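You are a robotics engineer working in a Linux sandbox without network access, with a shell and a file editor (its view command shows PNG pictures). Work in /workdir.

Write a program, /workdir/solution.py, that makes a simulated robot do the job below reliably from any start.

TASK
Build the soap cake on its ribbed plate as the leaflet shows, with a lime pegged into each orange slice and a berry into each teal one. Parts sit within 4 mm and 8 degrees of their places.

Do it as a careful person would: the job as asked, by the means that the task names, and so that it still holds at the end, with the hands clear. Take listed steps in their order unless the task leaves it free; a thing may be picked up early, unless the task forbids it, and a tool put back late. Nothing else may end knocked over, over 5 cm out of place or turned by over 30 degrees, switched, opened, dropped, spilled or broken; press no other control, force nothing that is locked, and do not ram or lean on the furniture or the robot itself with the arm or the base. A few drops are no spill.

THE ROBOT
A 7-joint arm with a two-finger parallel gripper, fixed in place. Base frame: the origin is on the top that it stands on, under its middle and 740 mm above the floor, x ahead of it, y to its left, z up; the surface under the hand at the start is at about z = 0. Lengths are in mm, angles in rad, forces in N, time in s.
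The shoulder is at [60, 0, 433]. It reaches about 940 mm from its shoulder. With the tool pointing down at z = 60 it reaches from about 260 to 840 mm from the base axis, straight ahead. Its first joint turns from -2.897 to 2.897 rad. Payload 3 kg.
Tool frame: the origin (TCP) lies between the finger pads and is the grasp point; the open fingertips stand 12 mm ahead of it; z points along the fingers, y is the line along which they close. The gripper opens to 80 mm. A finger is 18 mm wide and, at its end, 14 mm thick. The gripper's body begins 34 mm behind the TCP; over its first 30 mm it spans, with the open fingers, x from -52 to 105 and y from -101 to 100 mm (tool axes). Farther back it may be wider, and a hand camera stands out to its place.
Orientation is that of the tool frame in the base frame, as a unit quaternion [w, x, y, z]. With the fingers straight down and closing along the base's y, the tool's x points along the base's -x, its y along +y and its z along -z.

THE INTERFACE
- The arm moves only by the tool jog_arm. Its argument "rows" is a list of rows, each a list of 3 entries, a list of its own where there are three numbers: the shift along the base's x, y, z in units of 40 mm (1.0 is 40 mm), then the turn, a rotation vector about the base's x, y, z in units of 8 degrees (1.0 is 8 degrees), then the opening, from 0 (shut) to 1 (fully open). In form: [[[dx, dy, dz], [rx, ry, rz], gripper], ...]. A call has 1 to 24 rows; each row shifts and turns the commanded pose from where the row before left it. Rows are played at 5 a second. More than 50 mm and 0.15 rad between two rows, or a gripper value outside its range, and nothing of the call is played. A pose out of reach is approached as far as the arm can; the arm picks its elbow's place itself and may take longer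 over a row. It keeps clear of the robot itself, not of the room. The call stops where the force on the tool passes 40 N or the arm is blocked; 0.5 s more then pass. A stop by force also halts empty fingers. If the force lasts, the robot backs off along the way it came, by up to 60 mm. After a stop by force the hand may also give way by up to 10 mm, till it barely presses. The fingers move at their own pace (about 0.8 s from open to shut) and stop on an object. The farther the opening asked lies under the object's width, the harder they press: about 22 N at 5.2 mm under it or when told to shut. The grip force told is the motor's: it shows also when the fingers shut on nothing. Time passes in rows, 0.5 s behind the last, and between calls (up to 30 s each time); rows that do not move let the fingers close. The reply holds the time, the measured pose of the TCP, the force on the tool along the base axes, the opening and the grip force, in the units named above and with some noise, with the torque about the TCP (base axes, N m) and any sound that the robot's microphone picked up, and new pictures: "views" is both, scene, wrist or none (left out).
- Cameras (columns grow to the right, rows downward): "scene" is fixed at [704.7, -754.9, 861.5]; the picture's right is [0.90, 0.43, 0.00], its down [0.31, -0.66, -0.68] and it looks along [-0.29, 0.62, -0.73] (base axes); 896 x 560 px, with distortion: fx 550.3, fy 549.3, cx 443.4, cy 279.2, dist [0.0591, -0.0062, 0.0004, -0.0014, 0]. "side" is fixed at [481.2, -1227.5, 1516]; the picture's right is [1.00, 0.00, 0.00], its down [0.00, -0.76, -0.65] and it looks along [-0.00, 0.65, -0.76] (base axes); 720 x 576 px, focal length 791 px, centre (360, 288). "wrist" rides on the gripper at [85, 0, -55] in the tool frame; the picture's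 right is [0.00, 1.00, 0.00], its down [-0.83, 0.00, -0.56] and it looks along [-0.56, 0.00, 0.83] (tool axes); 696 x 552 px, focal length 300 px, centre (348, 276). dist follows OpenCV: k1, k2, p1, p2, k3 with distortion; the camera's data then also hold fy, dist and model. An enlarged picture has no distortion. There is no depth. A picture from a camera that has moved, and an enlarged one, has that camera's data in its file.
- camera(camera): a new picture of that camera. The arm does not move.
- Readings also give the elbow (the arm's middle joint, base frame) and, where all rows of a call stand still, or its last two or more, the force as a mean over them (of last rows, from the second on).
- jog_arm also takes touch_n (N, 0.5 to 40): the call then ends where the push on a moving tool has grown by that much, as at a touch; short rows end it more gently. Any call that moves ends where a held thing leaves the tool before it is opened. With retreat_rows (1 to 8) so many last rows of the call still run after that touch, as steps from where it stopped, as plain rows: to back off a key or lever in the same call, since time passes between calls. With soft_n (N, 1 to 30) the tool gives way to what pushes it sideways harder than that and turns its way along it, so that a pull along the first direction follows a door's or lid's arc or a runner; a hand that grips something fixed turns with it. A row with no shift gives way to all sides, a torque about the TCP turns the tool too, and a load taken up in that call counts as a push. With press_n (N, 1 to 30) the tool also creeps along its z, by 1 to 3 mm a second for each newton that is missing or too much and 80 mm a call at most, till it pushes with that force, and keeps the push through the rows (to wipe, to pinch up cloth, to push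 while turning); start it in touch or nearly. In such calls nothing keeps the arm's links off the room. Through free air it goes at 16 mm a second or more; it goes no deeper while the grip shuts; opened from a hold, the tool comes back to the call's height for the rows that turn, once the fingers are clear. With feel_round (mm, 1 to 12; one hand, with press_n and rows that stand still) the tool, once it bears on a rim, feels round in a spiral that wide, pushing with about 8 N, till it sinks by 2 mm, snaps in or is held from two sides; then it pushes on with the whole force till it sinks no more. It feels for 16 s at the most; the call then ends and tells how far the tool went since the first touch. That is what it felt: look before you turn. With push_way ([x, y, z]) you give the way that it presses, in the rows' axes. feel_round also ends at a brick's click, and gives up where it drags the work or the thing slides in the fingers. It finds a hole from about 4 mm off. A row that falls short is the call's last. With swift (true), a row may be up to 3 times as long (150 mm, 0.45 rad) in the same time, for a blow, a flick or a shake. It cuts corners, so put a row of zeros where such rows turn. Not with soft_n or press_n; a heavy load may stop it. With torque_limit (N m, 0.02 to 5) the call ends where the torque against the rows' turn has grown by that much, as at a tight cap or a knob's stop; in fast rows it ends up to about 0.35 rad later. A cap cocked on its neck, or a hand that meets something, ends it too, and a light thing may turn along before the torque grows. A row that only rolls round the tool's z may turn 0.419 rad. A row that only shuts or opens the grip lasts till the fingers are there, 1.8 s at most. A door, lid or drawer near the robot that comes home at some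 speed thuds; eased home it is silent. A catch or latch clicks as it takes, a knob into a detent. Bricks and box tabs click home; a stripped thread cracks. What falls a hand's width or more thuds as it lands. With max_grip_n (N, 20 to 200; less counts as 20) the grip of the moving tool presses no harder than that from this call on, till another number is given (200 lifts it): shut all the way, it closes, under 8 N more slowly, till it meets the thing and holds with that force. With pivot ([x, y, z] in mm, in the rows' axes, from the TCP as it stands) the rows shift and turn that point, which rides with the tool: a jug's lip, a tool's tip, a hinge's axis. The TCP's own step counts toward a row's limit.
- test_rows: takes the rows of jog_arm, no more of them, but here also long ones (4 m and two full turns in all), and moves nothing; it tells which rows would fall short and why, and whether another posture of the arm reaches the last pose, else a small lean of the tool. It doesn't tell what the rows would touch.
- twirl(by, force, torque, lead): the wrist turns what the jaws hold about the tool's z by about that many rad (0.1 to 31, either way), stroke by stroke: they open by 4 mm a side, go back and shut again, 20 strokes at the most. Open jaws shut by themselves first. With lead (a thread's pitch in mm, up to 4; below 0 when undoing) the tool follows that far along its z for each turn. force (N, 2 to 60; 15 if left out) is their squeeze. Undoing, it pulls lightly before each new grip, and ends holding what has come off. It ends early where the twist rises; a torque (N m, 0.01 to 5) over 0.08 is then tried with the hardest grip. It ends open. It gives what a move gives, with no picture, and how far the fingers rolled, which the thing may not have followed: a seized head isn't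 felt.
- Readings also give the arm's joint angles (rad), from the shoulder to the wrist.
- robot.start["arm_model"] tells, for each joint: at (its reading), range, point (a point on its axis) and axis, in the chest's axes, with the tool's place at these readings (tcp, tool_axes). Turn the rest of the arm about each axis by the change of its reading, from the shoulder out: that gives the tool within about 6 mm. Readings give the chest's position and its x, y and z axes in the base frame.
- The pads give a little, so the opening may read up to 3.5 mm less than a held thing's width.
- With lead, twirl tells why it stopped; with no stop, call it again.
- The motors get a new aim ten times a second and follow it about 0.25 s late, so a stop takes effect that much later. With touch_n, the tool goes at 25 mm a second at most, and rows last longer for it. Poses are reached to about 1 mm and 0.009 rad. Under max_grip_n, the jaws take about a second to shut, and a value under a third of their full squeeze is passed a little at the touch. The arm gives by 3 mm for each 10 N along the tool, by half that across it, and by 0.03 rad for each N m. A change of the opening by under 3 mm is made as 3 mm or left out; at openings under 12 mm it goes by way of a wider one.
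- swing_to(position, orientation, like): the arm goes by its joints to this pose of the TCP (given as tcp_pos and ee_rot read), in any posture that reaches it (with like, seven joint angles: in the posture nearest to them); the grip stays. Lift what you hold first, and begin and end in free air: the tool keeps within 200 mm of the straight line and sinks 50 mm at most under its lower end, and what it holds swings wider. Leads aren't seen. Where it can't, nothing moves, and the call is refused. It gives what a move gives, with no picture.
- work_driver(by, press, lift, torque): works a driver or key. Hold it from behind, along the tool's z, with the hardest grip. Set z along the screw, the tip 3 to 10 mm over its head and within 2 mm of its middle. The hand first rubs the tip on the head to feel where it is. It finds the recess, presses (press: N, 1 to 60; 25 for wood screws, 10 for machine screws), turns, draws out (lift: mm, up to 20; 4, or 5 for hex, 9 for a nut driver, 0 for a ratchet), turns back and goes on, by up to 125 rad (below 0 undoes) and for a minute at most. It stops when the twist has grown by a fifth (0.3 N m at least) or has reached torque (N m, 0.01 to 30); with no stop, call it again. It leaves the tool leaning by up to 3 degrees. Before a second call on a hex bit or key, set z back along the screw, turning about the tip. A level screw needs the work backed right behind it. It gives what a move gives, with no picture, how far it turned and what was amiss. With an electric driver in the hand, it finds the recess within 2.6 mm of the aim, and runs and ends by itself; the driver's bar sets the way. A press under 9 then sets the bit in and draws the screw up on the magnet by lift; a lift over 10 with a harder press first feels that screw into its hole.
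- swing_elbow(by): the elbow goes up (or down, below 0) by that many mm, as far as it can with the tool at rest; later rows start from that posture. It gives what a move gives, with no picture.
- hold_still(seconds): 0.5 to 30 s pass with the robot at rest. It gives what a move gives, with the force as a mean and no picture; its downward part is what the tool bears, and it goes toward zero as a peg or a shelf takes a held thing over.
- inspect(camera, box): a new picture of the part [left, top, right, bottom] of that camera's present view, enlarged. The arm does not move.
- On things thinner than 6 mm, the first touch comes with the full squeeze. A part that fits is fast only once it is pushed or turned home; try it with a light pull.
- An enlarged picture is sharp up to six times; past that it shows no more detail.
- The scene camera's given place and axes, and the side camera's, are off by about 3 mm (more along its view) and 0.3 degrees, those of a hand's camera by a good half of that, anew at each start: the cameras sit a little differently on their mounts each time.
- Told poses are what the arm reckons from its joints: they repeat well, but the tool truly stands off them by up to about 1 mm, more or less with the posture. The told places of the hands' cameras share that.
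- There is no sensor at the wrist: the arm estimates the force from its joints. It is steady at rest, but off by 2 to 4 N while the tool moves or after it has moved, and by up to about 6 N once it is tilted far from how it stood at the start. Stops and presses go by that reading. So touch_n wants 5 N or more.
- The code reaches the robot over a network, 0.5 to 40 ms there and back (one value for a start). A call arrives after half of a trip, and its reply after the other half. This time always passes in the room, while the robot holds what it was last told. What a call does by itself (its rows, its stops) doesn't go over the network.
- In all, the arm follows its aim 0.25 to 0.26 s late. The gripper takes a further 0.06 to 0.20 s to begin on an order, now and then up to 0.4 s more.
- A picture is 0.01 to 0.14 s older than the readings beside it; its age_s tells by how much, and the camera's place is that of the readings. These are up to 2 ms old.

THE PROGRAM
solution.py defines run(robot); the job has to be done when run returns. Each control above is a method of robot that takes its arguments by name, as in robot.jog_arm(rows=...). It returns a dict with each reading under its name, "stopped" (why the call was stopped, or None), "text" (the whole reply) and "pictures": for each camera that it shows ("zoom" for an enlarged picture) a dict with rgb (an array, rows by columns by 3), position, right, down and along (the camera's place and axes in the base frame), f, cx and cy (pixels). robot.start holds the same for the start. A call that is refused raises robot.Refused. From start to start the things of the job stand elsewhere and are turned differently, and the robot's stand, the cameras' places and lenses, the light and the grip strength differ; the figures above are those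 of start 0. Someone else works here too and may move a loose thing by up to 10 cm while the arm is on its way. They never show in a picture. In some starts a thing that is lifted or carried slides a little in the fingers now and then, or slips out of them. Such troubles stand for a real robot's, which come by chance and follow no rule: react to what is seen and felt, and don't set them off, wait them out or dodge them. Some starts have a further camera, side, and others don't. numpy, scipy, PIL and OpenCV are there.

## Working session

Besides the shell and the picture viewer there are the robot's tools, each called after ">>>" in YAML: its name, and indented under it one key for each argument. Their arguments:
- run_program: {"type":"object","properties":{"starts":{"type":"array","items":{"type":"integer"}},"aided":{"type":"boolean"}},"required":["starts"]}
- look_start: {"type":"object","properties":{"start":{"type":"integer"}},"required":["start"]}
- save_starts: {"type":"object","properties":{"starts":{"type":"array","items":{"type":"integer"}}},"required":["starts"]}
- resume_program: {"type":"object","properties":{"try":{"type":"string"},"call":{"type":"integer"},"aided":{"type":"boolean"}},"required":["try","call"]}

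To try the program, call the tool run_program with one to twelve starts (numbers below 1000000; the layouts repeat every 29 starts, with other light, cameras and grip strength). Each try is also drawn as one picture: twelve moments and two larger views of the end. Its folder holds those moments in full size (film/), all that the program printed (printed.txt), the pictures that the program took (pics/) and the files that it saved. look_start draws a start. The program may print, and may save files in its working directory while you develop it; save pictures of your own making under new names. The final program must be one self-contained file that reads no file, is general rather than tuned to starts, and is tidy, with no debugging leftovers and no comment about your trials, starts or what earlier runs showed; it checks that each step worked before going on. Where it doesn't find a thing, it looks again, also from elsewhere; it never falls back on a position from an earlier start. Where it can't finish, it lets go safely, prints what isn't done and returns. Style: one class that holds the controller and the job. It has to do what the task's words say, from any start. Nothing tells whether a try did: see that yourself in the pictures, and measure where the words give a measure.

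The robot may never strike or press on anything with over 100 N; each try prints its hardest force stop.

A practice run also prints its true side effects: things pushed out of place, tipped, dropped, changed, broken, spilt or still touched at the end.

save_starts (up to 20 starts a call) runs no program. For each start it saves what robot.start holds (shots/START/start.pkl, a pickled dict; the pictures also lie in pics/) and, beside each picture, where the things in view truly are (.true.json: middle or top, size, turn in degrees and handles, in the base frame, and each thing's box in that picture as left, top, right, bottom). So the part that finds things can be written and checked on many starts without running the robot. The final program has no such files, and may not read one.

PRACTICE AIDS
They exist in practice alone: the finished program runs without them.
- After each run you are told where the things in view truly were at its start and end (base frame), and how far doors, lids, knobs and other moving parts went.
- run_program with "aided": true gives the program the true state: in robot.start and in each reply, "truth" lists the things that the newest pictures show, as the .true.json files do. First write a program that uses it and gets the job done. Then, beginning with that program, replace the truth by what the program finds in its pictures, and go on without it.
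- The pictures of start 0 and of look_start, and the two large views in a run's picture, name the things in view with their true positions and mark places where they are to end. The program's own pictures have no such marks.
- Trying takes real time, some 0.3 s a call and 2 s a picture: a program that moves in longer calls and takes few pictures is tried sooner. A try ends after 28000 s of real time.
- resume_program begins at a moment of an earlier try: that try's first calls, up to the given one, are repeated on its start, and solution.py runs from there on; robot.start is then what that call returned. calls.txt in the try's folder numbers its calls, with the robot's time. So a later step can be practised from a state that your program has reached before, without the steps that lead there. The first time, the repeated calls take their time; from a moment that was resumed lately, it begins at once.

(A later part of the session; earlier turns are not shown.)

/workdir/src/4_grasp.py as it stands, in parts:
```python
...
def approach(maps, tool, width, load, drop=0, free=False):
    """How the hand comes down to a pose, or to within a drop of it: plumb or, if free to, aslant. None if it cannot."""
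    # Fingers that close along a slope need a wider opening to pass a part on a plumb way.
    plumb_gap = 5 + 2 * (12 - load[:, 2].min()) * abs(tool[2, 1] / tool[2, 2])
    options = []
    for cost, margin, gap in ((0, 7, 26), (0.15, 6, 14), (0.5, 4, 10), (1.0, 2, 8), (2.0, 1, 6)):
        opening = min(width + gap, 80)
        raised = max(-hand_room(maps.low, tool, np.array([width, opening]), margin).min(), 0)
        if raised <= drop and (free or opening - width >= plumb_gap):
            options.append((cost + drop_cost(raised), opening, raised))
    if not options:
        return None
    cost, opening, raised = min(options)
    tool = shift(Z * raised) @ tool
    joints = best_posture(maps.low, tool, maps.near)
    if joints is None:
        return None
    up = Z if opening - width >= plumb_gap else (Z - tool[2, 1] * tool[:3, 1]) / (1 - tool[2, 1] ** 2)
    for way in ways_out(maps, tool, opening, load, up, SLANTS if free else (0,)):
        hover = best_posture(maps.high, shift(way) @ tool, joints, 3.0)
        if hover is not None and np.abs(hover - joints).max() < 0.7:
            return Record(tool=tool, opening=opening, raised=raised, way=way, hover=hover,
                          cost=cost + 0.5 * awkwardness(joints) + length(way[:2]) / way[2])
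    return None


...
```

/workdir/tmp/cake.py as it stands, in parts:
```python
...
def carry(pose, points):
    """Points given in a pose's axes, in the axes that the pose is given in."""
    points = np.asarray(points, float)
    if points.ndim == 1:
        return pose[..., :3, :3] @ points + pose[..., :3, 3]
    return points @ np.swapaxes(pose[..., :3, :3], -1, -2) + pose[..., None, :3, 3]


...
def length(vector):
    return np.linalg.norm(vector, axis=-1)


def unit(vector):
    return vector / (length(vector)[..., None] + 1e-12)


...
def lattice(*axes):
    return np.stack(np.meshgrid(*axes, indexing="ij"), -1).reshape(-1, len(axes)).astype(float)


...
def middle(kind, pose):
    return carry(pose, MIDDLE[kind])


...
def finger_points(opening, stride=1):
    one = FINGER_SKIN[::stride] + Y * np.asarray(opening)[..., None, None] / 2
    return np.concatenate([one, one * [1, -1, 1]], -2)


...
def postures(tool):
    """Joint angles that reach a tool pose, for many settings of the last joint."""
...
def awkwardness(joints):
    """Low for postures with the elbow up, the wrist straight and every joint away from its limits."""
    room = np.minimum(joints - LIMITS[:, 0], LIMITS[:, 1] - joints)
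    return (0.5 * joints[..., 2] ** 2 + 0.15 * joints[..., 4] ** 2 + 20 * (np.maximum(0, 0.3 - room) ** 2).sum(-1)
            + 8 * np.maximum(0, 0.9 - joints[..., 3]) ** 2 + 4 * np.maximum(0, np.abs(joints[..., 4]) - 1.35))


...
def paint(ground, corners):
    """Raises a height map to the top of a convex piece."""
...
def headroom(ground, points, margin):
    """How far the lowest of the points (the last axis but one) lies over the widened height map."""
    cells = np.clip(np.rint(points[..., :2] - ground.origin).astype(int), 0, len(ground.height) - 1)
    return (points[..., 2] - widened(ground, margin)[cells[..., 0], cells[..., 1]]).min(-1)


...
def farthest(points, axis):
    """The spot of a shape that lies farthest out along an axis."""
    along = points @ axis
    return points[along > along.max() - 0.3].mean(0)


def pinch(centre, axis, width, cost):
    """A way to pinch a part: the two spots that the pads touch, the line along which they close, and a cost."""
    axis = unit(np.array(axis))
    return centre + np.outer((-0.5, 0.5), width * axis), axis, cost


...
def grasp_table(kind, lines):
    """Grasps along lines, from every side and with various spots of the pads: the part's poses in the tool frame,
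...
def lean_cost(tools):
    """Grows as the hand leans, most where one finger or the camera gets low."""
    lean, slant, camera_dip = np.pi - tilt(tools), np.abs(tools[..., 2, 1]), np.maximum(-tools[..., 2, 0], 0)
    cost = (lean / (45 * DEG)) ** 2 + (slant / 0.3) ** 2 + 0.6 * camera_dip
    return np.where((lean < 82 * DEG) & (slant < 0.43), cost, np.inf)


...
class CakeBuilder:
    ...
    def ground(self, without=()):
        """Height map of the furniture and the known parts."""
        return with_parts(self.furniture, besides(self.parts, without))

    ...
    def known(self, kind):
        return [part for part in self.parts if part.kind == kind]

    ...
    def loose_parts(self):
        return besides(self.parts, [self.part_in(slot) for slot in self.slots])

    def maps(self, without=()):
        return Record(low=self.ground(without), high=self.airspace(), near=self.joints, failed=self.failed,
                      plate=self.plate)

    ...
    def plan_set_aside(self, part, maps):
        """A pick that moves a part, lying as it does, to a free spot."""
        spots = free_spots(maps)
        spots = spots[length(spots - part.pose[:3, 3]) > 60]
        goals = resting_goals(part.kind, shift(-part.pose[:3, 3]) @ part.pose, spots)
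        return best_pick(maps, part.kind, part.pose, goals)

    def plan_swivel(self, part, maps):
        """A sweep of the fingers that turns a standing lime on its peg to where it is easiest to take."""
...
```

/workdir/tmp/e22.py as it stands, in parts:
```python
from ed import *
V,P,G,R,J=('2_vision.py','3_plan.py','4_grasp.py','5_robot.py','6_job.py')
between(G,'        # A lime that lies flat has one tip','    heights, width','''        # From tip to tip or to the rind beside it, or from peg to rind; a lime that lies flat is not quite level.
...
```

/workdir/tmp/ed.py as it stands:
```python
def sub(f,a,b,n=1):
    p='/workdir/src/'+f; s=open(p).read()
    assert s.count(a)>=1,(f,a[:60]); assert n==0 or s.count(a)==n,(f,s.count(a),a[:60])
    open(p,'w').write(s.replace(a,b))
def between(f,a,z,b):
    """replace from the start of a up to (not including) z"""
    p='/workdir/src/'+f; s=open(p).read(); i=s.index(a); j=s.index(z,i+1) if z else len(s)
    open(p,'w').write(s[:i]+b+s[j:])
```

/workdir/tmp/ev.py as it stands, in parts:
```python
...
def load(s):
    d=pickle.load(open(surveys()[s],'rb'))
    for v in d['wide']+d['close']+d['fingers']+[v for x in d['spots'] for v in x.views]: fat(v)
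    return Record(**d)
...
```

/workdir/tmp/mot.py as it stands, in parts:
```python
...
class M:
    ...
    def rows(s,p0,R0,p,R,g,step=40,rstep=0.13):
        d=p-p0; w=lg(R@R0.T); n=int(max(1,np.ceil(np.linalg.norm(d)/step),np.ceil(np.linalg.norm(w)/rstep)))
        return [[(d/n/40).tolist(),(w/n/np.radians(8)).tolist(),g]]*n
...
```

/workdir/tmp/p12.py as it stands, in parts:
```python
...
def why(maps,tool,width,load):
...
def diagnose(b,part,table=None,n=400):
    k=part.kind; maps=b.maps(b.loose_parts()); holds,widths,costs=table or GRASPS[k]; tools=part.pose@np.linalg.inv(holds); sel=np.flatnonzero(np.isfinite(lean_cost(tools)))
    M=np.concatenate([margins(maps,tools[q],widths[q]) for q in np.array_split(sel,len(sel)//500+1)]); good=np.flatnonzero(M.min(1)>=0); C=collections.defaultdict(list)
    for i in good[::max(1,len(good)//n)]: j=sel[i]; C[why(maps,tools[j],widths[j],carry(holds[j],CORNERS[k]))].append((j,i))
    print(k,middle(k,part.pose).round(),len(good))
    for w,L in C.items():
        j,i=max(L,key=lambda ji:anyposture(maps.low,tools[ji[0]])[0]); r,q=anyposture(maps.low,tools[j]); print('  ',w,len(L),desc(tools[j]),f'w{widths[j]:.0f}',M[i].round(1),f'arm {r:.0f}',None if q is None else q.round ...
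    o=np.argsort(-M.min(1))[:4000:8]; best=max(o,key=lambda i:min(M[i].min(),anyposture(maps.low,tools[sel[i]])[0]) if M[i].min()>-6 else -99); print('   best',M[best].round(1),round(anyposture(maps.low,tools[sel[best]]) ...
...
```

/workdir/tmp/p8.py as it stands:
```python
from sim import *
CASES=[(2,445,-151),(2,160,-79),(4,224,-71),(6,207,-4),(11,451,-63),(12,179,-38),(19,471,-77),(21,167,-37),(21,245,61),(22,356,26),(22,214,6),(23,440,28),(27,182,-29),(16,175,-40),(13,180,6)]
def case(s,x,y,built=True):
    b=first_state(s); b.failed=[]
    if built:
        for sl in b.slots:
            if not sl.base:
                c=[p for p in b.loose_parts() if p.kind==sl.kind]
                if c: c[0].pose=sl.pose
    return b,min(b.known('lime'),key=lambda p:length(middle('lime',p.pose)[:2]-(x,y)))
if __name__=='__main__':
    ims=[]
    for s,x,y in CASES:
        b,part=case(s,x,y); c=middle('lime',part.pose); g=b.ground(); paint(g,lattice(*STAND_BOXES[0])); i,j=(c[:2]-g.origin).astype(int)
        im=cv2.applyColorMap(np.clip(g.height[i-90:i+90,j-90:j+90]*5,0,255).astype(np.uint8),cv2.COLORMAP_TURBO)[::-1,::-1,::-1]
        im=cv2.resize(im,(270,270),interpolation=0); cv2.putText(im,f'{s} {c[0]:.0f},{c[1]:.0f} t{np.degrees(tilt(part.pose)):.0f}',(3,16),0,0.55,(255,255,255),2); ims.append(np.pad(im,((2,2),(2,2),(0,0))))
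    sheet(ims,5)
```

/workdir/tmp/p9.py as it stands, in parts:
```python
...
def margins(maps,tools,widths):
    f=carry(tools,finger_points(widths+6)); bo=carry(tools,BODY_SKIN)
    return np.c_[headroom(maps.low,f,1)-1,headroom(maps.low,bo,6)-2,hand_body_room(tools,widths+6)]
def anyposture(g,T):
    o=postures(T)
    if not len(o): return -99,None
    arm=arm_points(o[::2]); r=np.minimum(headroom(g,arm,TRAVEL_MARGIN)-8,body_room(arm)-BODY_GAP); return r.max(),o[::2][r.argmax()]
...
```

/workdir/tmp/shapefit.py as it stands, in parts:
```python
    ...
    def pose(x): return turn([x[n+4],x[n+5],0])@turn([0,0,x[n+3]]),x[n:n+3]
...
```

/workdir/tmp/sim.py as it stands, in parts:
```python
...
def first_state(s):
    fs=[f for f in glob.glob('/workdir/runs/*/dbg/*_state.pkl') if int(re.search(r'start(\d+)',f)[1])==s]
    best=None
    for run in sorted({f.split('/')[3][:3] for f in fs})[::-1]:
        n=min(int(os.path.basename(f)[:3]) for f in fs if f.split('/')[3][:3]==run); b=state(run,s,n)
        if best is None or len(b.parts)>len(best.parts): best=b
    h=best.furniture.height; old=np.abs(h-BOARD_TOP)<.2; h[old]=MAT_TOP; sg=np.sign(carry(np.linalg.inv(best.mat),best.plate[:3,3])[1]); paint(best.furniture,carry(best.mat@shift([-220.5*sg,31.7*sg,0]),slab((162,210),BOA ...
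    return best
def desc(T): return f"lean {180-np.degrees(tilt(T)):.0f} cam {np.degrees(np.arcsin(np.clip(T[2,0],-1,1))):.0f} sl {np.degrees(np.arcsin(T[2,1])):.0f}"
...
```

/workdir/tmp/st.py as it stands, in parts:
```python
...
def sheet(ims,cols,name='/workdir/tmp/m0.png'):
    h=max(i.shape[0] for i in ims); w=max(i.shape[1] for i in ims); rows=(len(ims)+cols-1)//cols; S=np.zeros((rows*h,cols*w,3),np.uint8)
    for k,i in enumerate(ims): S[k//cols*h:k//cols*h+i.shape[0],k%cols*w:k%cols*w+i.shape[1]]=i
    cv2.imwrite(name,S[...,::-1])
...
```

```bash
cd /workdir/tmp && python - <<'E'
from ed import *
sub('4_grasp.py','''        if hover is not None and np.abs(hover - joints).max() < 0.7:
            return Record(tool=tool, opening=opening, raised=raised, way=way, hover=hover,
                          cost=cost + 0.5 * awkwardness(joints) + length(way[:2]) / way[2])
''','''        change = np.inf if hover is None else np.abs(hover - joints).max()
        if change < 1.3:
            cost += 0.5 * awkwardness(joints) + length(way[:2]) / way[2] + 8 * max(change - 0.6, 0)
            return Record(tool=tool, opening=opening, raised=raised, way=way, hover=hover, cost=cost)
''')
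E
sh build.sh; (python sim.py 27 21 28 2 12 16 4 6 11 13 19 22 23 17 > s1.txt 2>&1 &  python sim.py 0 1 3 5 7 8 9 10 14 15 18 20 24 25 26 > s2.txt 2>&1; wait); cat s1.txt s2.txt
```

```text
   teal [812 349  27] t14 c6.4 w54/80 [lean 24 cam 24 sl -1] -> [571 286] t0 [lean 38 cam 38] up 0.0 8s
   lime [182 -30  14] t123 c10.6 w31/57 [lean 23 cam -18 sl 14] -> [617 232] t125 [lean 29 cam -20 sl 20] up 2.5 18s
   lime [626 241  23] t125 c8.4 w46/72 [lean 30 cam -30] -> cake t15 [lean 80 cam 80] up 3.6 1s
   lime [ 478 -138   25] t0 c1.9 w46/72 [lean 0 cam -0] -> cake t0 [lean 0 cam 0] up 2.7 2s
   berry [200  45   9] t90 c9.2 w21/47 [lean 14 cam -14] -> [641 241] t65 [lean 12 cam 9 sl 8] up 0.0 9s
27 moves 23 left 0 56 s
   berry [404  -5  27] t179 c0.5 w20/30 [lean 1 cam 1] -> [ 434 -195] t179 [lean 1 cam 1] up 0.0 1s
   orange [840 332  25] t20 c6.0 w54/80 [lean 40 cam 36 sl 14] -> cake t0 [lean 53 cam 53] up 0.0 0s
   lime [ 471 -131   15] t100 c1.8 w46/60 [lean 5 cam 5] -> [580 296] t94 [lean 11 cam 11] up 0.0 11s
   lime [569 285  17] t94 c6.1 w46/72 [lean 12 cam -11] -> cake t5 [lean 78 cam 77] up 3.6 1s
   lime [245  61   9] t85 c5.4 w32/58 [lean 15 cam 14 sl 1] -> [569 269] t94 [lean 35 cam 35 sl -3] up 2.2 11s
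   lime [569 285  17] t94 c6.5 w46/72 [lean 12 cam -11] -> cake t5 [lean 78 cam 77] up 3.6 1s
   lime [ 505 -144   25] t0 c4.4 w46/54 [lean 23 cam 23] -> cake t0 [lean 22 cam 23] up 5.2 3s
   FAIL no grasp for any lime part [(array([167., -37.,  17.]), 0)] 10s
   missing lime
   berry [ 434 -195   26] t180 c4.7 w20/34 [lean 15 cam -15] -> [557 297] t111 [lean 54 cam 54] up 1.2 5s
21 moves 26 left 0 59 s
   berry [507  87  19] t90 c3.0 w21/47 [lean 0 cam -0] -> [682 105] t90 [lean 0 cam -0] up 0.0 0s
   FAIL no grasp for any orange part [(array([871., 257.,  28.]), 0)] 0s
   missing orange
   lime [541 -16  25] t0 c8.3 w12/18 [lean 25 cam 25] -> cake t0 [lean 25 cam 25] up 0.0 1s
   lime [195  86  16] t0 c6.4 w46/60 [lean 20 cam -20] -> cake t5 [lean 15 cam -15] up 4.4 5s
28 moves 21 left 0 27 s
   core [840 328  35] t15 c3.3 w54/80 [lean 38 cam 38 sl 4] -> [ 325 -309] t15 [lean 38 cam 38 sl 4] up 0.0 1s
   orange [884 211  29] t0 c6.7 w54/80 [lean 38 cam 38] -> cake t0 [lean 38 cam 38] up 0.0 0s
   teal [776 402  24] t16 c5.5 w53/79 [lean 31 cam -30 sl -6] -> cake t0 [lean 45 cam -45] up 0.0 1s
   lime [ 445 -152   17] t93 c2.4 w32/42 [lean 1 cam 0 sl -1] -> [570 270] t94 [lean 2 cam 0 sl -1] up 0.1 11s
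   lime [570 286  17] t94 c6.4 w46/72 [lean 12 cam -11] -> cake t5 [lean 78 cam 77] up 3.6 1s
   SWIVEL [161. -79.  26.] by -54 open 72 [lean 47 cam 47 sl -0] 13s
   cream [ 250 -200   23] t124 c2.1 w32/58 [lean 42 cam 42] -> [559 297] t48 [lean 35 cam -34] up 0.0 2s
2 moves 23 left 0 51 s
   orange [662 225  29] t0 c0.0 w53/79 [lean 0 cam 0] -> [625 341] t0 [lean 0 cam 0] up 0.0 2s
   berry [403 -26  25] t0 c0.2 w20/34 [lean 0 cam 0] -> [ 315 -299] t0 [lean 0 cam 0] up 0.0 2s
   lime [438 -50  17] t93 c1.8 w32/42 [lean 3 cam -0 sl -3] -> [560 296] t93 [lean 3 cam -0 sl -3] up 0.3 1s
   teal [805 361  25] t15 c4.2 w54/80 [lean 31 cam 30 sl 2] -> [655 101] t0 [lean 45 cam 45] up 0.0 6s
   lime [565 281  17] t94 c6.1 w46/72 [lean 12 cam -11] -> cake t5 [lean 78 cam 78] up 3.6 1s
   lime [224   5  24] t0 c5.6 w13/39 [lean 13 cam -13] -> cake t0 [lean 12 cam -13] up 0.0 1s
   SWIVEL [179. -38.  25.] by -54 open 72 [lean 18 cam -18 sl 0] 13s
   berry [ 173 -158   19] t90 c4.9 w21/47 [lean 30 cam 30] -> [570 271] t65 [lean 17 cam 9 sl 14] up 1.3 10s
12 moves 25 left 0 55 s
   lime [195 -40  25] t0 c4.9 w46/60 [lean 23 cam -23] -> cake t5 [lean 17 cam -18] up 3.6 4s
16 moves 19 left 0 23 s
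   lime [224 -71  15] t97 c4.8 w31/57 [lean 21 cam -21 sl -1] -> [595 332] t94 [lean 28 cam -27 sl 2] up 0.4 11s
   lime [606 321  17] t94 c6.2 w46/72 [lean 12 cam -11] -> cake t5 [lean 78 cam 77] up 3.6 1s
4 moves 20 left 0 30 s
   teal [558 -63  29] t0 c0.6 w54/80 [lean 0 cam -0] -> [560 276] t0 [lean 0 cam 0] up 0.0 5s
   lime [207  -4  14] t126 c12.4 w31/45 [lean 19 cam -2 sl 18] -> [570 302] t94 [lean 35 cam -35 sl 6] up 2.8 12s
   lime [570 286  17] t94 c6.2 w46/72 [lean 12 cam -11] -> cake t5 [lean 78 cam 77] up 3.6 1s
6 moves 21 left 0 50 s
   lime [451 -63  16] t98 c3.0 w32/42 [lean 4 cam 1 sl 4] -> [ 327 -292] t98 [lean 4 cam 1 sl 4] up 0.0 1s
   lime [ 326 -308   17] t94 c6.2 w46/72 [lean 12 cam -11] -> cake t5 [lean 78 cam 77] up 3.6 1s
   lime [228  24  16] t0 c6.3 w13/39 [lean 15 cam -15] -> cake t0 [lean 15 cam -15] up 0.0 1s
11 moves 20 left 0 25 s
   lime [438 -37  16] t95 c3.5 w46/52 [lean 0 cam 0] -> [624 152] t95 [lean 0 cam 0] up 0.0 1s
   lime [640 156  17] t94 c6.2 w46/72 [lean 12 cam -11] -> cake t5 [lean 78 cam 78] up 3.6 1s
   lime [180   6  16] t0 c7.3 w12/38 [lean 20 cam -20] -> cake t0 [lean 20 cam -20] up 0.0 1s
13 moves 20 left 0 20 s
   lime [471 -77  17] t93 c3.9 w32/38 [lean 0 cam 0] -> [586 325] t93 [lean 0 cam 0] up 0.0 1s
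   lime [600 317  17] t94 c6.2 w46/72 [lean 12 cam -11] -> cake t5 [lean 78 cam 77] up 3.6 1s
19 moves 20 left 0 22 s
   lime [357  25  17] t94 c4.2 w31/39 [lean 3 cam 2 sl -2] -> [ 310 -307] t94 [lean 3 cam 2 sl -2] up 0.0 1s
   orange [881 241  30] t0 c6.1 w54/80 [lean 30 cam 30] -> cake t0 [lean 30 cam 30] up 0.0 0s
   teal [732 440  26] t21 c5.7 w53/79 [lean 19 cam 18 sl 8] -> cake t0 [lean 38 cam 38] up 0.0 1s
   lime [216   5  14] t123 c10.0 w31/57 [lean 15 cam -4 sl 15] -> [626 258] t94 [lean 33 cam -32 sl 2] up 0.7 14s
   lime [626 242  17] t94 c6.1 w46/72 [lean 12 cam -11] -> cake t5 [lean 78 cam 77] up 3.6 1s
   lime [ 326 -308   17] t94 c6.3 w46/72 [lean 12 cam -11] -> cake t5 [lean 78 cam 77] up 3.6 1s
22 moves 22 left 0 40 s
   lime [439  27  17] t95 c2.8 w32/42 [lean 2 cam 1 sl 1] -> [563 302] t95 [lean 2 cam 1 sl 1] up 0.0 1s
   core [855 318  38] t0 c3.6 w54/80 [lean 38 cam 38] -> [ 361 -273] t0 [lean 38 cam 38] up 0.0 1s
   orange [812 398  29] t0 c6.7 w54/80 [lean 37 cam 37] -> cake t0 [lean 38 cam 38] up 0.0 0s
   teal [823 166  29] t0 c7.1 w59/80 [lean 30 cam 30] -> cake t0 [lean 30 cam 30] up 7.6 1s
   lime [576 292  17] t94 c1.2 w32/58 [lean 2 cam 1 sl -2] -> [ 372 -262] t94 [lean 2 cam 1 sl -2] up 0.0 11s
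   lime [ 361 -273   17] t94 c6.2 w46/72 [lean 12 cam -11] -> cake t5 [lean 78 cam 77] up 3.6 1s
23 moves 22 left 0 31 s
   lime [345  76  17] t93 c3.6 w32/40 [lean 5 cam 5] -> [219 493] t93 [lean 5 cam 5] up 0.0 2s
   lime [203 490  17] t94 c6.1 w46/72 [lean 12 cam -11] -> cake t5 [lean 78 cam 77] up 3.6 1s
17 moves 20 left 0 39 s
0 moves 18 left 0 19 s
   orange [838 333  24] t17 c7.4 w54/80 [lean 42 cam 39 sl 12] -> cake t0 [lean 53 cam 53] up 0.0 0s
   lime [172 -66  26] t0 c6.5 w45/59 [lean 41 cam 39 sl 11] -> [570 282] t0 [lean 41 cam 39 sl 11] up 1.5 8s
   SWIVEL [175.  12.  16.] by -30 open 41 [lean 17 cam -17 sl 0] 12s
   berry [200  79  10] t90 c4.8 w21/47 [lean 30 cam 30] -> [619 226] t65 [lean 17 cam 9 sl 14] up 1.3 8s
1 moves 21 left 0 45 s
   orange [878 204  29] t0 c5.5 w54/80 [lean 38 cam 38] -> cake t0 [lean 38 cam 38] up 0.0 0s
   teal [709  86  30] t0 c7.6 w59/80 [lean 22 cam 22] -> cake t0 [lean 22 cam 22] up 7.5 2s
3 moves 18 left 0 18 s
   teal [766 448  29] t0 c6.9 w59/80 [lean 30 cam 30] -> cake t0 [lean 30 cam 30] up 7.6 1s
   missing lime
5 moves 18 left 0 17 s
   berry [ 371 -372   18] t90 c1.8 w20/28 [lean 0 cam 0] -> [ 411 -216] t90 [lean 0 cam 0] up 0.0 1s
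   teal [221  85  28] t0 c4.0 w54/80 [lean 15 cam 15] -> [353  64] t0 [lean 15 cam 15] up 0.0 6s
   berry [ 428 -216   19] t90 c5.5 w20/30 [lean 23 cam 23] -> cake t0 [lean 68 cam -68] up 2.9 0s
7 moves 20 left 0 25 s
   orange [837 333  26] t11 c6.7 w54/68 [lean 34 cam 34 sl 3] -> cake t0 [lean 45 cam 45] up 0.0 0s
   lime [ 444 -207   25] t0 c7.2 w12/20 [lean 62 cam 62] -> cake t0 [lean 63 cam 63] up 0.0 1s
   lime [ 192 -126   25] t0 c5.9 w46/52 [lean 25 cam 25] -> cake t0 [lean 25 cam 25] up 5.1 4s
   SWIVEL [187.  11.  15.] by -42 open 68 [lean 13 cam -13 sl 0] 15s
8 moves 20 left 0 39 s
   teal [698 465  27] t15 c1.9 w54/80 [lean 23 cam 23 sl 1] -> [571 286] t0 [lean 38 cam 38] up 0.0 7s
9 moves 19 left 0 28 s
   teal [805 360  26] t15 c6.7 w53/79 [lean 23 cam 23 sl -1] -> cake t0 [lean 38 cam 38] up 0.0 0s
   cream [ 265 -228   24] t124 c8.8 w32/42 [lean 64 cam 64] -> cake t5 [lean 55 cam -55] up 4.8 1s
10 moves 18 left 0 16 s
14 moves 18 left 0 17 s
   berry [464 -22  19] t90 c3.8 w21/31 [lean 8 cam 8] -> [544 281] t90 [lean 8 cam 8] up 0.0 0s
   core [855 319  33] t13 c5.3 w54/80 [lean 33 cam 33 sl 4] -> cake t0 [lean 45 cam 45] up 0.0 0s
15 moves 19 left 0 16 s
   teal [786 401  24] t13 c6.1 w53/79 [lean 33 cam -32 sl -5] -> cake t0 [lean 45 cam -45] up 0.0 1s
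   lime [ 455 -159   17] t94 c1.9 w46/60 [lean 3 cam -3] -> [560 276] t94 [lean 4 cam -3] up 0.0 10s
   lime [571 287  17] t94 c6.2 w46/72 [lean 12 cam -11] -> cake t5 [lean 78 cam 77] up 3.6 1s
   lime [ 157 -125   26] t0 c4.9 w46/72 [lean 35 cam 35] -> cake t5 [lean 30 cam 30] up 5.3 2s
18 moves 21 left 0 30 s
   teal [705  79  29] t0 c7.6 w59/73 [lean 15 cam 15] -> cake t0 [lean 15 cam 15] up 7.9 2s
   teal [683 480  26] t15 c2.1 w54/80 [lean 23 cam 23 sl -3] -> [570 281] t0 [lean 38 cam 38] up 0.0 4s
   lime [235   6  25] t0 c5.4 w13/39 [lean 15 cam -15] -> cake t0 [lean 15 cam -15] up 0.0 1s
20 moves 19 left 0 24 s
   FAIL no grasp for any lime part [(array([166.,  -6.,  25.]), 0)] 10s
   missing lime
24 moves 19 left 0 45 s
   berry [-145 -382   26] t0 c0.7 w20/46 [lean 7 cam 7] -> cake t0 [lean 8 cam 7] up 0.0 13s
   berry [-300 -188   25] t0 c0.4 w20/46 [lean 0 cam -0] -> cake t0 [lean 0 cam 0] up 0.0 14s
25 moves 18 left 0 51 s
   teal [695 472  25] t15 c2.1 w54/80 [lean 24 cam 23 sl 4] -> [570 286] t0 [lean 38 cam 38] up 0.0 8s
   core [865 305  34] t14 c8.0 w54/80 [lean 39 cam -39 sl -4] -> cake t0 [lean 53 cam -53] up 0.0 1s
   lime [173 -12  16] t0 c5.1 w13/23 [lean 60 cam 60] -> cake t0 [lean 60 cam 60] up 0.0 1s
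26 moves 19 left 0 32 s
```

```bash
cd /workdir/tmp && cat p9.py; cat > p14.py <<'E'
from p12 import *
b,p=case(24,166,-6); diagnose(b,p); print(p.pose)
b=first_state(28); b.failed=[]; p=min(b.known('orange'),key=lambda p:length(p.pose[:2,3]-(871,257))); diagnose(b,p); print(p.pose, b.leaflet, b.mat)
E
python p14.py; grep -l "" ../runs/*_start24/log.txt ../runs/*_start28/log.txt; grep -h "PICK lime \[ *16" ../runs/*_start24/log.txt | head; grep -h "PICK orange \[ *87" ../runs/*_start28/log.txt | head
```

```text
"""which constraint binds, per grasp family"""
from p8 import *
def fam():
    k='lime'; F={}
    P=pinches(k); F['face']=P[:3]; F['tips']=P[3:18]
    rind=lambda a:extremes(k,a)[1]
    L=[]
    for slope in (0,.1,-.1):
        for sk in np.tan(np.arange(-45,46,15)*DEG):
            a=unit(np.array([slope,sk,1])); e0=extremes(k,a*[1,0,1])[0]+[0,-2.2*np.sign(sk),0]; e1=rind(a); L.append(((e0+e1)/2,a,(e1-e0)@a,1,1))
    F['pegrind']=L
    F['peg']=[((0,0,5),a,5.5,1,1) for a in ring(1,0,36)[:18]]
    return F
def margins(maps,tools,widths):
    f=carry(tools,finger_points(widths+6)); bo=carry(tools,BODY_SKIN)
    return np.c_[headroom(maps.low,f,1)-1,headroom(maps.low,bo,6)-2,hand_body_room(tools,widths+6)]
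def anyposture(g,T):
    o=postures(T)
    if not len(o): return -99,None
    arm=arm_points(o[::2]); r=np.minimum(headroom(g,arm,TRAVEL_MARGIN)-8,body_room(arm)-BODY_GAP); return r.max(),o[::2][r.argmax()]
if __name__=='__main__':
  F=fam(); T={n:grasp_table('lime',L) for n,L in F.items()}
  for ci in map(int,sys.argv[1:]):
    s,x,y=CASES[ci]; b,part=case(s,x,y,False); maps=b.maps(b.loose_parts()); print('==',ci,s,x,y,'t%.0f'%np.degrees(tilt(part.pose)))
    for n,(holds,widths,costs) in T.items():
        tools=part.pose@np.linalg.inv(holds); sel=np.flatnonzero(np.isfinite(lean_cost(tools)))
        if n=='peg': sel=sel[np.abs((carry(holds[sel],np.r_[SHAPES['lime'][0],SHAPES['lime'][1]])[...,::2]-[0,-10])/[9.5,22.5]).max(-1).min(-1)>1]
        if not len(sel): continue
        M=np.concatenate([margins(maps,tools[q],widths[q]) for q in np.array_split(sel,len(sel)//500+1)])
        o=np.argsort(-M.min(1)); best=None; cnt=0; ok=[]
        good=o[M[o].min(1)>=0]
        for i in (np.r_[good[::max(len(good)//150,1)],o[len(good):len(good)+3000:30]]).astype(int):
            r,q=anyposture(maps.low,tools[sel[i]]); v=min(r,M[i].min())
            if v>=0: ok.append(sel[i])
            if best is None or v>best[0]: best=(v,i,r,q)
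        v,i,r,q=best; t=tools[sel[i]]
        ap=sum(approach(maps,tools[j],widths[j],carry(holds[j],CORNERS['lime']),0,SLANTS) is not None for j in ok[:40])
        print(f'  {n:8s} room {len(good)} ok {len(ok)} appr {ap}/{min(len(ok),40)} best {M[i].round(1)} arm {r:.0f} {desc(t)} w{widths[sel[i]]:.0f}')
lime [166.  -6.  25.] 0
   best [-2.7 -4.6 -6.2] 30 lean 25 cam -25 sl -0 w46
[[ -0.96   0.26   0.   166.  ]
 [ -0.26  -0.96  -0.    -5.77]
 [  0.    -0.     1.     9.25]
 [  0.     0.     0.     1.  ]]
orange [871. 257.  28.] 3824
   rough 425 lean 0 cam -0 sl -0 w53 [10.9 55.9 29. ] arm -99 None
   best [29.4 72.7 29. ] -99 lean 8 cam 8 sl -0 w59
[[ -0.55  -0.83  -0.   871.04]
 [  0.83  -0.55  -0.   257.38]
 [ -0.    -0.     1.     8.38]
 [  0.     0.     0.     1.  ]] [ -0.62   0.61   0.5  384.66] [[  0.71  -0.71   0.   540.57]
 [  0.71   0.71   0.   151.59]
 [  0.     0.     1.     0.  ]
 [  0.     0.     0.     1.  ]]
../runs/015_start24/log.txt
../runs/015_start28/log.txt
   209 PICK orange [871.1 257.3  28.4] t0 h124 cost 8.4 ROUGH w61/69 [844. 260.  51.] lean 38 cam 37 sl 0  -> [566. 352.   9.] 2s #34 call 195
```

```bash
cd /workdir/tmp && cat > p14.py <<'E'
from p12 import *
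ims=[]
for s,x,y in((24,166,-6),(21,167,-37)):
  b,p=case(s,x,y,False); diagnose(b,p); print(b.plate[:2,3], [(q.kind,middle(q.kind,q.pose).round()) for q in b.parts if length(q.pose[:2,3]-(x,y))<150])
  m=b.maps(b.loose_parts()); r=b.plan_set_aside(p,m); print('aside',r and (r.cost,desc(r.tool))); r=b.plan_swivel(p,m); print('swivel',r and (r.cost,desc(r.tool)))
  c=middle('lime',p.pose); g=b.ground(); paint(g,lattice(*STAND_BOXES[0])); i,j=(c[:2]-g.origin).astype(int)
  im=cv2.applyColorMap(np.clip(g.height[i-100:i+260,j-180:j+180]*3,0,255).astype(np.uint8),cv2.COLORMAP_TURBO)[::-1,::-1,::-1]; ims.append(im)
b=first_state(28); p=min(b.known('orange'),key=lambda p:length(p.pose[:2,3]-(871,257))); c=p.pose[:3,3]; g=b.ground(); i,j=(c[:2]-g.origin).astype(int)
ims.append(cv2.applyColorMap(np.clip(g.height[i-260:i+100,j-180:j+180]*3,0,255).astype(np.uint8),cv2.COLORMAP_TURBO)[::-1,::-1,::-1])
sheet(ims,3)
E
python p14.py
```

```text
lime [166.  -6.  25.] 0
   best [-2.7 -4.6 -6.2] 30 lean 25 cam -25 sl -0 w46
[267.99 190.4 ] [('lime', array([166.,  -6.,  25.])), ('berry', array([177., -97.,  26.]))]
aside None
swivel None
lime [167. -37.  17.] 1
   hover 0.2:- 0.6:3.9 1.2:4.2 1 lean 27 cam -27 sl 0 w12 [12.1  0.9  0.3] arm 35 [ 0.3  1.  -0.6  2.7 -1.9 -0.5 -1.4]
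   best [12.1  0.9  0.3] 35 lean 27 cam -27 sl 0 w12
[464.26  85.32] [('lime', array([245.,  61.,   9.])), ('lime', array([167., -37.,  17.]))]
aside None
swivel None
```

View /workdir/tmp/m0.png

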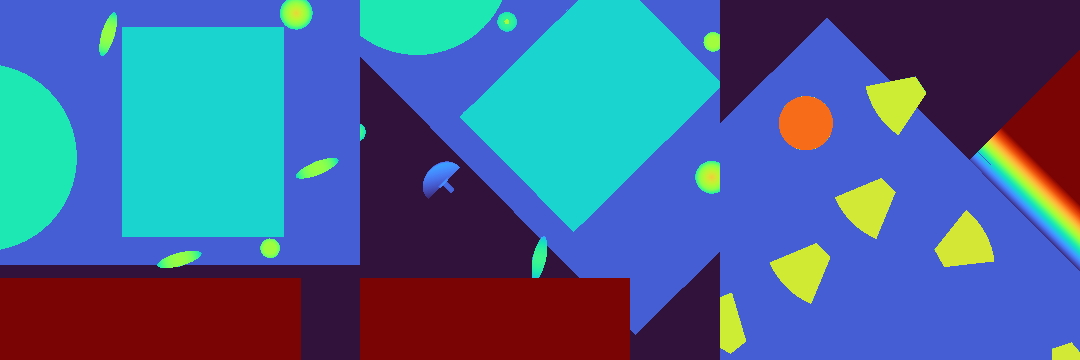

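```bash
cd /workdir/tmp && cat > p14.py <<'E'
from p12 import *
def table(b,p,T,key):
    k=p.kind; maps=b.maps(b.loose_parts()); holds,widths,costs=T; tools=p.pose@np.linalg.inv(holds); sel=np.flatnonzero(np.isfinite(lean_cost(tools)))
    M=np.concatenate([margins(maps,tools[q],widths[q]) for q in np.array_split(sel,len(sel)//500+1)]); cam=np.degrees(np.arcsin(tools[sel,2,0]))
    for lo in key:
        I=np.flatnonzero((cam>=lo)&(cam<lo+key[1]-key[0]))
        if not len(I): continue
        I=I[np.argsort(-M[I].min(1))]; i=I[0]; t=tools[sel[i]]
        if M[i].min()>-6: print('   ',desc(t),f'w{widths[sel[i]]:.0f}',M[i].round(1),'n',(M[I].min(1)>=0).sum(),'arm %.0f'%anyposture(maps.low,t)[0],why(maps,t,widths[sel[i]],carry(holds[sel[i]],CORNERS[k])) if M[i].min()>=0 else '')
if __name__=='__main__':
  body=SHAPES['lime'][0]
  b,p=case(21,167,-37,False); print(p.pose[:2,1])
  for y,z in ((0,29.5),(9,28),(8,31),(14,27),(14,29),(17,24)):
    print(y,z); table(b,p,grasp_table('lime',[pinch((s*y,0,0)[1::-1]+(z,),X,12,0) for s in (1,-1)]),range(-40,80,10))
  b,p=case(24,166,-6,False)
  for sk in (.07,.14,.21,.27):
    print('skew',sk); table(b,p,grasp_table('lime',[(np.array([farthest(body,-a),farthest(body,a)]),a,0) for a in unit(lattice((sk,-sk),[1],(0,.2,-.2,.4,-.4)))]),range(-40,80,10))
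E
python p14.py
```

```text
[-0.98  0.21]
0 29.5
    lean 30 cam -30 sl 0 w12 [11.4 -4.8 -4.3] n 0 arm 35 
9 28
    lean 27 cam -27 sl 0 w12 [10.3 -1.  -0.9] n 0 arm 35 
    lean 20 cam -20 sl 0 w12 [10.4 14.1 -5. ] n 0 arm 30 
    lean 50 cam 50 sl -0 w12 [ 9.7 -5.5 -4.8] n 0 arm 35 
    lean 52 cam 52 sl -0 w12 [13.6 -4.7 -2.7] n 0 arm 35 
8 31
    lean 32 cam -32 sl 0 w12 [16.6 -4.6  1.1] n 0 arm 35 
    lean 27 cam -27 sl 0 w12 [12.1  0.9  0.3] n 1 arm 35 hover 0.2:- 0.6:3.9 1.2:4.2
    lean 17 cam -17 sl 0 w12 [14.1 22.7 -5. ] n 0 arm 27 
    lean 50 cam 50 sl -0 w12 [10.8 -4.4 -4.2] n 0 arm 35 
    lean 52 cam 52 sl -0 w12 [16.6 -1.7 -3.7] n 0 arm 35 
14 27
    lean 25 cam -25 sl 0 w12 [8.6 2.3 3.3] n 4 arm 35 hover 0.2:- 0.6:4.0 1.2:4.3
    lean 20 cam -20 sl 0 w12 [ 9.6 13.3 -2.1] n 0 arm 35 
    lean 10 cam -10 sl 0 w12 [ 9.8 32.7 -5.2] n 0 arm -30 
    lean 50 cam 50 sl -0 w12 [11.4 -2.7 -3. ] n 0 arm 35 
    lean 52 cam 52 sl -0 w12 [10.6 -5.7  2.3] n 0 arm 35 
14 29
    lean 25 cam -25 sl 0 w12 [10.6  4.3  3.3] n 7 arm 35 hover 0.2:- 0.6:3.9 1.2:4.3
    lean 20 cam -20 sl 0 w12 [11.6 15.3 -2.1] n 0 arm 35 
    lean 10 cam -10 sl 0 w12 [ 9.4 32.3 -5.7] n 0 arm -30 
    lean 50 cam 50 sl -0 w12 [11.5 -2.6 -1.4] n 0 arm 35 
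    lean 52 cam 52 sl -0 w12 [12.6 -3.7  2.3] n 0 arm 35 
17 24
    lean 22 cam -22 sl 0 w12 [5.4 4.8 3.5] n 6 arm 35 hover 0.2:- 0.6:4.1
    lean 20 cam -20 sl 0 w12 [ 6.2 10.3  0.8] n 2 arm 35 OK
    lean 10 cam -10 sl 0 w12 [ 0.9 23.8 -5. ] n 0 arm -35 
    lean 47 cam 47 sl -0 w12 [ 5.1 -4.6 -3.6] n 0 arm 35 
skew 0.07
skew 0.14
skew 0.21
skew 0.27
```

```bash
cd /workdir/tmp && cat > p15.py <<'E'
from p12 import *
b=first_state(28); b.failed=[]; p=min(b.known('orange'),key=lambda p:length(p.pose[:2,3]-(871,257)))
maps=b.maps(b.loose_parts()); holds,widths,costs=GRASPS['orange']; tools=p.pose@np.linalg.inv(holds); sel=np.flatnonzero(np.isfinite(lean_cost(tools)))
sel=[j for j in sel if len(postures(tools[j]))]; print(len(sel))
g=maps.low; rows=[]
high=np.argwhere(g.height>0)
for j in sel:
    f=carry(tools[j],finger_points(widths[j]+6)); bo=carry(tools[j],BODY_SKIN)
    m=max([k for k in range(0,8) if headroom(g,bo,k)>1] or [-1]); 
    if headroom(g,f,1)>1:
        span = carry(tools[j], -207 * Z) - SHOULDER; ax=span@tools[j][:3,2]; st=np.hypot(ax,np.sqrt(span@span-ax**2)-88)
        worst=bo[np.argmin([headroom(g,q[None],6) for q in bo[::5]])*5]
        rows.append((m,round(st),desc(tools[j]),widths[j],worst.round(),carry(np.linalg.inv(tools[j]),worst).round()))
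    if len(rows)>600: break
rows.sort(key=lambda r:(-r[0],r[1]))
for r in rows[:12]: print(r)
E
timeout 500 python p15.py; cat ../shots/28/pics/000_scene.true.json | python -c "import json,sys; d=json.load(sys.stdin); print(type(d)); [print(str(t)[:200]) for t in (d if isinstance(d,list) else d.get('things',d))][:0]" | head -30
```

```text
457
(-1, 701, 'lean 45 cam -45 sl -0', np.float64(52.69999999989459), array([858., 126.,  81.]), array([  27., -102.,  -77.]))
(-1, 701, 'lean 45 cam 45 sl 0', np.float64(52.69999999989459), array([850., 121.,  91.]), array([-27., 102., -91.]))
(-1, 702, 'lean 53 cam -53 sl -0', np.float64(52.69999999989459), array([854., 124.,  70.]), array([  27., -102.,  -78.]))
(-1, 702, 'lean 45 cam -45 sl -0', np.float64(52.69999999989459), array([859., 127.,  83.]), array([  27., -102.,  -78.]))
(-1, 702, 'lean 53 cam 53 sl 0', np.float64(52.69999999989459), array([870., 134.,  72.]), array([-14., 102., -64.]))
(-1, 702, 'lean 45 cam 45 sl 0', np.float64(52.69999999989459), array([851., 122.,  93.]), array([-27., 102., -91.]))
(-1, 703, 'lean 45 cam -45 sl -0', np.float64(52.69999999989459), array([858., 126.,  78.]), array([  27., -102.,  -77.]))
(-1, 703, 'lean 45 cam 45 sl 0', np.float64(52.69999999989459), array([850., 121.,  88.]), array([-27., 102., -91.]))
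(-1, 703, 'lean 75 cam -75 sl -0', np.float64(52.69999999989459), array([853., 123.,  42.]), array([  27., -102.,  -78.]))
(-1, 703, 'lean 75 cam -75 sl -0', np.float64(52.69999999989459), array([853., 123.,  44.]), array([  27., -102.,  -78.]))
(-1, 703, 'lean 53 cam -53 sl -0', np.float64(52.69999999989459), array([856., 124.,  72.]), array([  27., -102.,  -78.]))
(-1, 703, 'lean 53 cam -53 sl -0', np.float64(52.69999999989459), array([857., 125.,  74.]), array([  27., -102.,  -78.]))
<class 'dict'>
{'name': 'lemongrass soap slice', 'centre': [531.0, 378.0, 29.0], 'size': [53.0, 60.0, 40.0], 'yaw': -175.0, 'tilt': 0, 'foot_top_z': [9.0, 49.0], 'box': [451, 309, 490, 356]}
{'name': 'pegged soap lime', 'centre': [195.0, 86.0, 16.0], 'size': [14.0, 47.0, 33.0], 'yaw': 167.0, 'tilt': 0, 'foot_top_z': [0.0, 33.0], 'box': [613, 189, 623, 208]}
{'name': 'mint soap slice', 'centre': [614.0, 557.0, 20.0], 'size': [53.0, 60.0, 40.0], 'yaw': -77.0, 'tilt': 0, 'foot_top_z': [0.0, 40.0], 'box': [404, 427, 447, 484]}
{'name': 'soap berry', 'centre': [274.0, 167.0, 17.0], 'size': [19.0, 19.0, 33.0], 'yaw': 179.0, 'tilt': 0, 'foot_top_z': [0.0, 33.0], 'box': [584, 223, 597, 239]}
{'name': 'lemongrass soap slice', 'centre': [767.0, 287.0, 29.0], 'size': [53.0, 60.0, 40.0], 'yaw': 135.0, 'tilt': 0, 'foot_top_z': [9.0, 49.0], 'box': [292, 286, 336, 333]}
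{'name': 'pegged soap lime', 'centre': [221.0, -45.0, 25.0], 'size': [14.0, 47.0, 33.0], 'yaw': 100.0, 'tilt': 0, 'foot_top_z': [9.0, 42.0], 'box': [573, 148, 594, 163]}
{'name': 'mint soap slice', 'centre': [644.0, 435.0, 29.0], 'size': [53.0, 60.0, 40.0], 'yaw': 39.0, 'tilt': 0, 'foot_top_z': [9.0, 49.0], 'box': [372, 352, 418, 405]}
{'name': 'soap berry', 'centre': [507.0, 87.0, 18.0], 'size': [19.0, 19.0, 33.0], 'yaw': -46.0, 'tilt': 90, 'foot_top_z': [5.0, 32.0], 'box': [451, 206, 462, 214]}
{'name': 'lemongrass soap slice', 'centre': [870.0, 257.0, 29.0], 'size': [53.0, 60.0, 40.0], 'yaw': 124.0, 'tilt': 0, 'foot_top_z': [9.0, 49.0], 'box': [226, 279, 270, 322]}
{'name': 'pegged soap lime', 'centre': [542.0, -16.0, 25.0], 'size': [14.0, 47.0, 33.0], 'yaw': -71.0, 'tilt': 0, 'foot_top_z': [9.0, 42.0], 'box': [419, 170, 440, 186]}
{'name': 'mint soap slice', 'centre': [600.0, 86.0, 29.0], 'size': [53.0, 60.0, 40.0], 'yaw': -162.0, 'tilt': 0, 'foot_top_z': [9.0, 49.0], 'box': [389, 193, 422, 229]}
{'name': 'soap berry', 'centre': [379.0, -140.0, 26.0], 'size': [19.0, 19.0, 33.0], 'yaw': 15.0, 'tilt': 0, 'foot_top_z': [9.0, 42.0], 'box': [493, 128, 503, 143]}
{'name': 'lemongrass soap slice', 'centre': [724.0, 194.0, 29.0], 'size': [53.0, 60.0, 40.0], 'yaw': -61.0, 'tilt': 0, 'foot_top_z': [9.0, 49.0], 'box': [314, 239, 352, 282]}
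{'name': 'pegged soap lime', 'centre': [509.0, -64.0, 25.0], 'size': [14.0, 47.0, 33.0], 'yaw': -135.0, 'tilt': 0, 'foot_top_z': [9.0, 42.0], 'box': [433, 155, 452, 170]}
{'name': 'mint soap slice', 'centre': [702.0, 352.0, 29.0], 'size': [53.0, 60.0, 40.0], 'yaw': 135.0, 'tilt': 0, 'foot_top_z': [9.0, 49.0], 'box': [336, 313, 380, 362]}
{'name': 'soap berry', 'centre': [415.0, -35.0, 30.0], 'size': [19.0, 19.0, 33.0], 'yaw': -135.0, 'tilt': 0, 'foot_top_z': [13.0, 46.0], 'box': [486, 157, 497, 170]}
```

```bash
cd /workdir/tmp && python lg.py 015 28 -a 200 330 | cut -c1-170 | head -40; grep -h ROUGH ../runs/*/log.txt | cut -c1-150 | awk '{$1="";print}' | sort | uniq | head -30
```

```text
 200 fit check_load orange #32 d [-0.1 -0. 0. ] r [0.1 0.2 0.1] sup 0.91
 206 descend [461. 232. 54.] lean 0 cam 0 sl 0 to -0.7 short -0.0 err [ 0.5 -0. ] 0.2deg F [-1.5 -1. -0.9]
 209 hole confirm #33 [ 0.2 -0.4 -0. ]
 209 PICK orange [871.1 257.3 28.4] t0 h124 cost 8.4 ROUGH w61/69 [844. 260. 51.] lean 38 cam 37 sl 0 -> [566. 352. 9.] 2s #34 call 195
 218 fit pick orange #35 d [-0.9 -0.2 0.6] r [0. 0.1 0. ] sup 0.95
 224 descend to 0.0 short -0.3 err [0.1 0.2] 0.3deg F [ 1. 0.5 -0.4]
 227 closed 1.0 0.0
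 230 SEARCH [870. 257. 9.] {'orange': 1}
 263 rec orange [891.5 257.5 26.5] t17 h123 sup 0.89 n3 #36
 263 ### Setback: the fingers missed a orange part.
 263 PICK core [847.3 350.6 37.7] t0 h-1 cost 4.4 w54/80 [844. 350. 65.] lean 38 cam 38 sl 0 -> [566. 352. 9.] 1s #37 call 230
 272 fit pick core #38 d [-0.4 -0.3 0.1] r [0. 0.1 0.2] sup 1.00
 278 descend to 0.0 short 0.3 err [ 0.5 -0.1] 0.2deg F [ 0.7 -0.5 1. ]
 280 closed 54.0 22.6
 283 fit check_load core #39 d [ 0.1 -0.2 0.1] r [0.1 0.2 0. ] sup 0.84
 293 fit check_load core #40 d [-0.1 0. -0. ] r [0.1 0. 0.1] sup 0.83
 299 descend [ 364. -205. 65.] lean 37 cam 37 sl 0 to -0.7 short 0.3 err [ 0.5 -0.2] 0.3deg F [-2.4 -0.6 0.2]
 319 rec core [ 361. -203.4 37.6] t0 h-3 sup 1.01 n3 #41
 319 PICK orange [891.5 257.5 26.5] t17 h123 cost 10.0 ROUGH w66/80 [870. 266. 49.] lean 45 cam 45 sl 0 -> [562. 356. 17.] 2s #42 call 267
 PICK lime [ 192.1 -125.7 24.7] t0 h-46 cost 1.8 ROUGH w22/48 [ 194. -125. 40.] lean 35 cam 35 sl -0 -> [571. 287. 9.] t0 l35 10s #85 cal
 PICK lime [ 360.5 -272.7 15.8] t100 h-67 cost 1.6 ROUGH w46/72 [ 361. -273. 25.] lean 0 cam 0 sl -0 -> [617. 332. 21.] t100 l0 3s #180 ca
 PICK lime [160.7 -79. 25.6] t0 h-30 cost 5.0 ROUGH w35/61 [170. -77. 41.] lean 47 cam 47 sl 0 way [60. 13.] -> [ 320. -304. 9.] t0 l47 12
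 PICK lime [178.3 -37.8 25.3] t0 h162 cost 6.7 ROUGH w41/67 [181. -37. 37.] lean 45 cam 45 sl -0 -> [570. 286. 9.] 6s #102 call 526
 PICK lime [178.6 -37.8 25.1] t0 h163 cost 3.0 ROUGH w41/67 [181. -37. 37.] lean 45 cam 45 sl -0 -> [570. 286. 9.] 5s #98 call 508
 PICK lime [178.8 -37.9 25. ] t0 h162 cost 5.0 ROUGH w35/61 [185. -35. 43.] lean 53 cam 53 sl 0 way [44. 20.] -> [ 315. -299. 9.] t0 l53 8s
 PICK lime [179. -37.7 25.3] t0 h162 cost 7.3 ROUGH w41/67 [184. -37. 43.] lean 30 cam -30 sl -0 -> [570. 286. 9.] 7s #104 call 535
 PICK lime [179.2 -37.6 25.1] t0 h162 cost 6.0 ROUGH w44/70 [178. -38. 46.] lean 30 cam -30 sl -0 -> [570. 286. 9.] 6s #100 call 516
 PICK lime [179.7 6.2 16.1] t0 h85 cost 5.4 ROUGH w14/20 [183. 6. 31.] lean 55 cam 55 sl -0 way [25. 1.] -> [570. 286. 9.] t0 l55 16s #
 PICK lime [180. 6. 16.2] t0 h85 cost 5.3 ROUGH w26/52 [185. 8. 33.] lean 57 cam 57 sl 0 way [22. 11.] -> [625. 241. 9.] t0 l57 24s #1
 PICK lime [182. -47.8 25.8] t169 h35 cost 3.0 ROUGH w38/46 [192. -48. 32.] lean 22 cam -22 sl -0 -> [569. 289. 41.] 3s #114 call 743
 PICK lime [182.2 -29.6 14.5] t123 h-43 cost 3.1 ROUGH w34/44 [193. -28. 27.] lean 22 cam -23 sl -0 -> [578. 274. 32.] 4s #111 call 657
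 PICK lime [182.2 -47.8 25.9] t168 h35 cost 2.4 ROUGH w28/54 [192. -52. 29.] lean 38 cam 37 sl 0 -> [569. 289. 41.] 3s #117 call 841
 PICK lime [186.9 11. 15.3] t0 h140 cost 3.1 ROUGH w22/48 [189. 12. 30.] lean 53 cam 53 sl -0 -> [571. 287. 9.] t0 l53 6s #94 call 493
 PICK lime [215.9 5.3 13.9] t124 h-45 cost 1.0 ROUGH w34/60 [216. 7. 23.] lean 7 cam -7 sl -0 -> [583. 270. 32.] 5s #91 call 452
 PICK lime [438.3 -37.3 15.6] t96 h-87 cost 1.7 ROUGH w46/72 [438. -38. 25.] lean 1 cam -1 sl -0 -> [654. 172. 19.] t96 l1 7s #94 call 539
 PICK lime [566. 282.6 15.7] t99 h-71 cost 0.1 ROUGH w32/58 [566. 283. 22.] lean 0 cam 0 sl 0 -> [680. 164. 21.] 3s #267 call 1988
 PICK lime [566.7 284.1 15.4] t99 h-24 cost 0.2 ROUGH w32/58 [567. 284. 25.] lean 0 cam 0 sl 0 -> [680. 164. 20.] 3s #85 call 449
 PICK lime [567. 282.2 15.5] t99 h-68 cost 0.2 ROUGH w32/58 [567. 283. 25.] lean 0 cam -0 sl -0 -> [680. 164. 21.] 3s #147 call 972
 PICK lime [567.2 282.5 15.6] t99 h-69 cost 0.1 ROUGH w32/58 [567. 283. 22.] lean 0 cam -0 sl 0 -> [680. 164. 21.] 3s #400 call 3080
 PICK lime [567.3 283.4 15.5] t99 h-70 cost 0.1 ROUGH w32/58 [567. 284. 22.] lean 0 cam -0 sl -0 -> [680. 164. 21.] 4s #359 call 2772
 PICK lime [567.4 283.2 15.5] t99 h-70 cost 0.1 ROUGH w32/58 [567. 284. 22.] lean 0 cam -0 sl -0 -> [680. 164. 20.] 3s #313 call 2380
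 PICK lime [567.4 283.2 15.8] t99 h-68 cost 0.1 ROUGH w32/58 [567. 284. 22.] lean 0 cam 0 sl -0 -> [680. 164. 21.] 3s #202 call 1457
 PICK lime [567.6 283.1 15.3] t99 h-70 cost 0.2 ROUGH w32/58 [567. 283. 25.] lean 0 cam 0 sl 0 -> [680. 164. 20.] 3s #377 call 2908
 PICK lime [567.7 283.1 15.6] t99 h-69 cost 0.1 ROUGH w32/58 [567. 284. 22.] lean 0 cam 0 sl -0 -> [680. 164. 21.] 3s #179 call 1236
 PICK lime [568.7 284.6 15.3] t99 h-68 cost 0.2 ROUGH w32/58 [569. 285. 25.] lean 0 cam 0 sl 0 -> [680. 164. 20.] 3s #326 call 2481
 PICK lime [568.8 283.9 15.7] t99 h-70 cost 0.1 ROUGH w32/58 [569. 284. 22.] lean 0 cam -0 sl -0 -> [680. 164. 20.] 3s #106 call 615
 PICK lime [568.8 284.3 15.6] t99 h-69 cost 0.1 ROUGH w32/58 [569. 285. 22.] lean 0 cam 0 sl -0 -> [680. 164. 21.] 5s #286 call 2151
 PICK lime [569. 284. 15.8] t99 h-70 cost 0.1 ROUGH w32/58 [569. 284. 22.] lean 0 cam -0 sl 0 -> [680. 164. 21.] 3s #413 call 3181
 PICK lime [569.1 284.1 15.6] t99 h-71 cost 0.1 ROUGH w32/58 [569. 284. 22.] lean 0 cam -0 sl -0 -> [680. 164. 20.] 3s #230 call 1713
```

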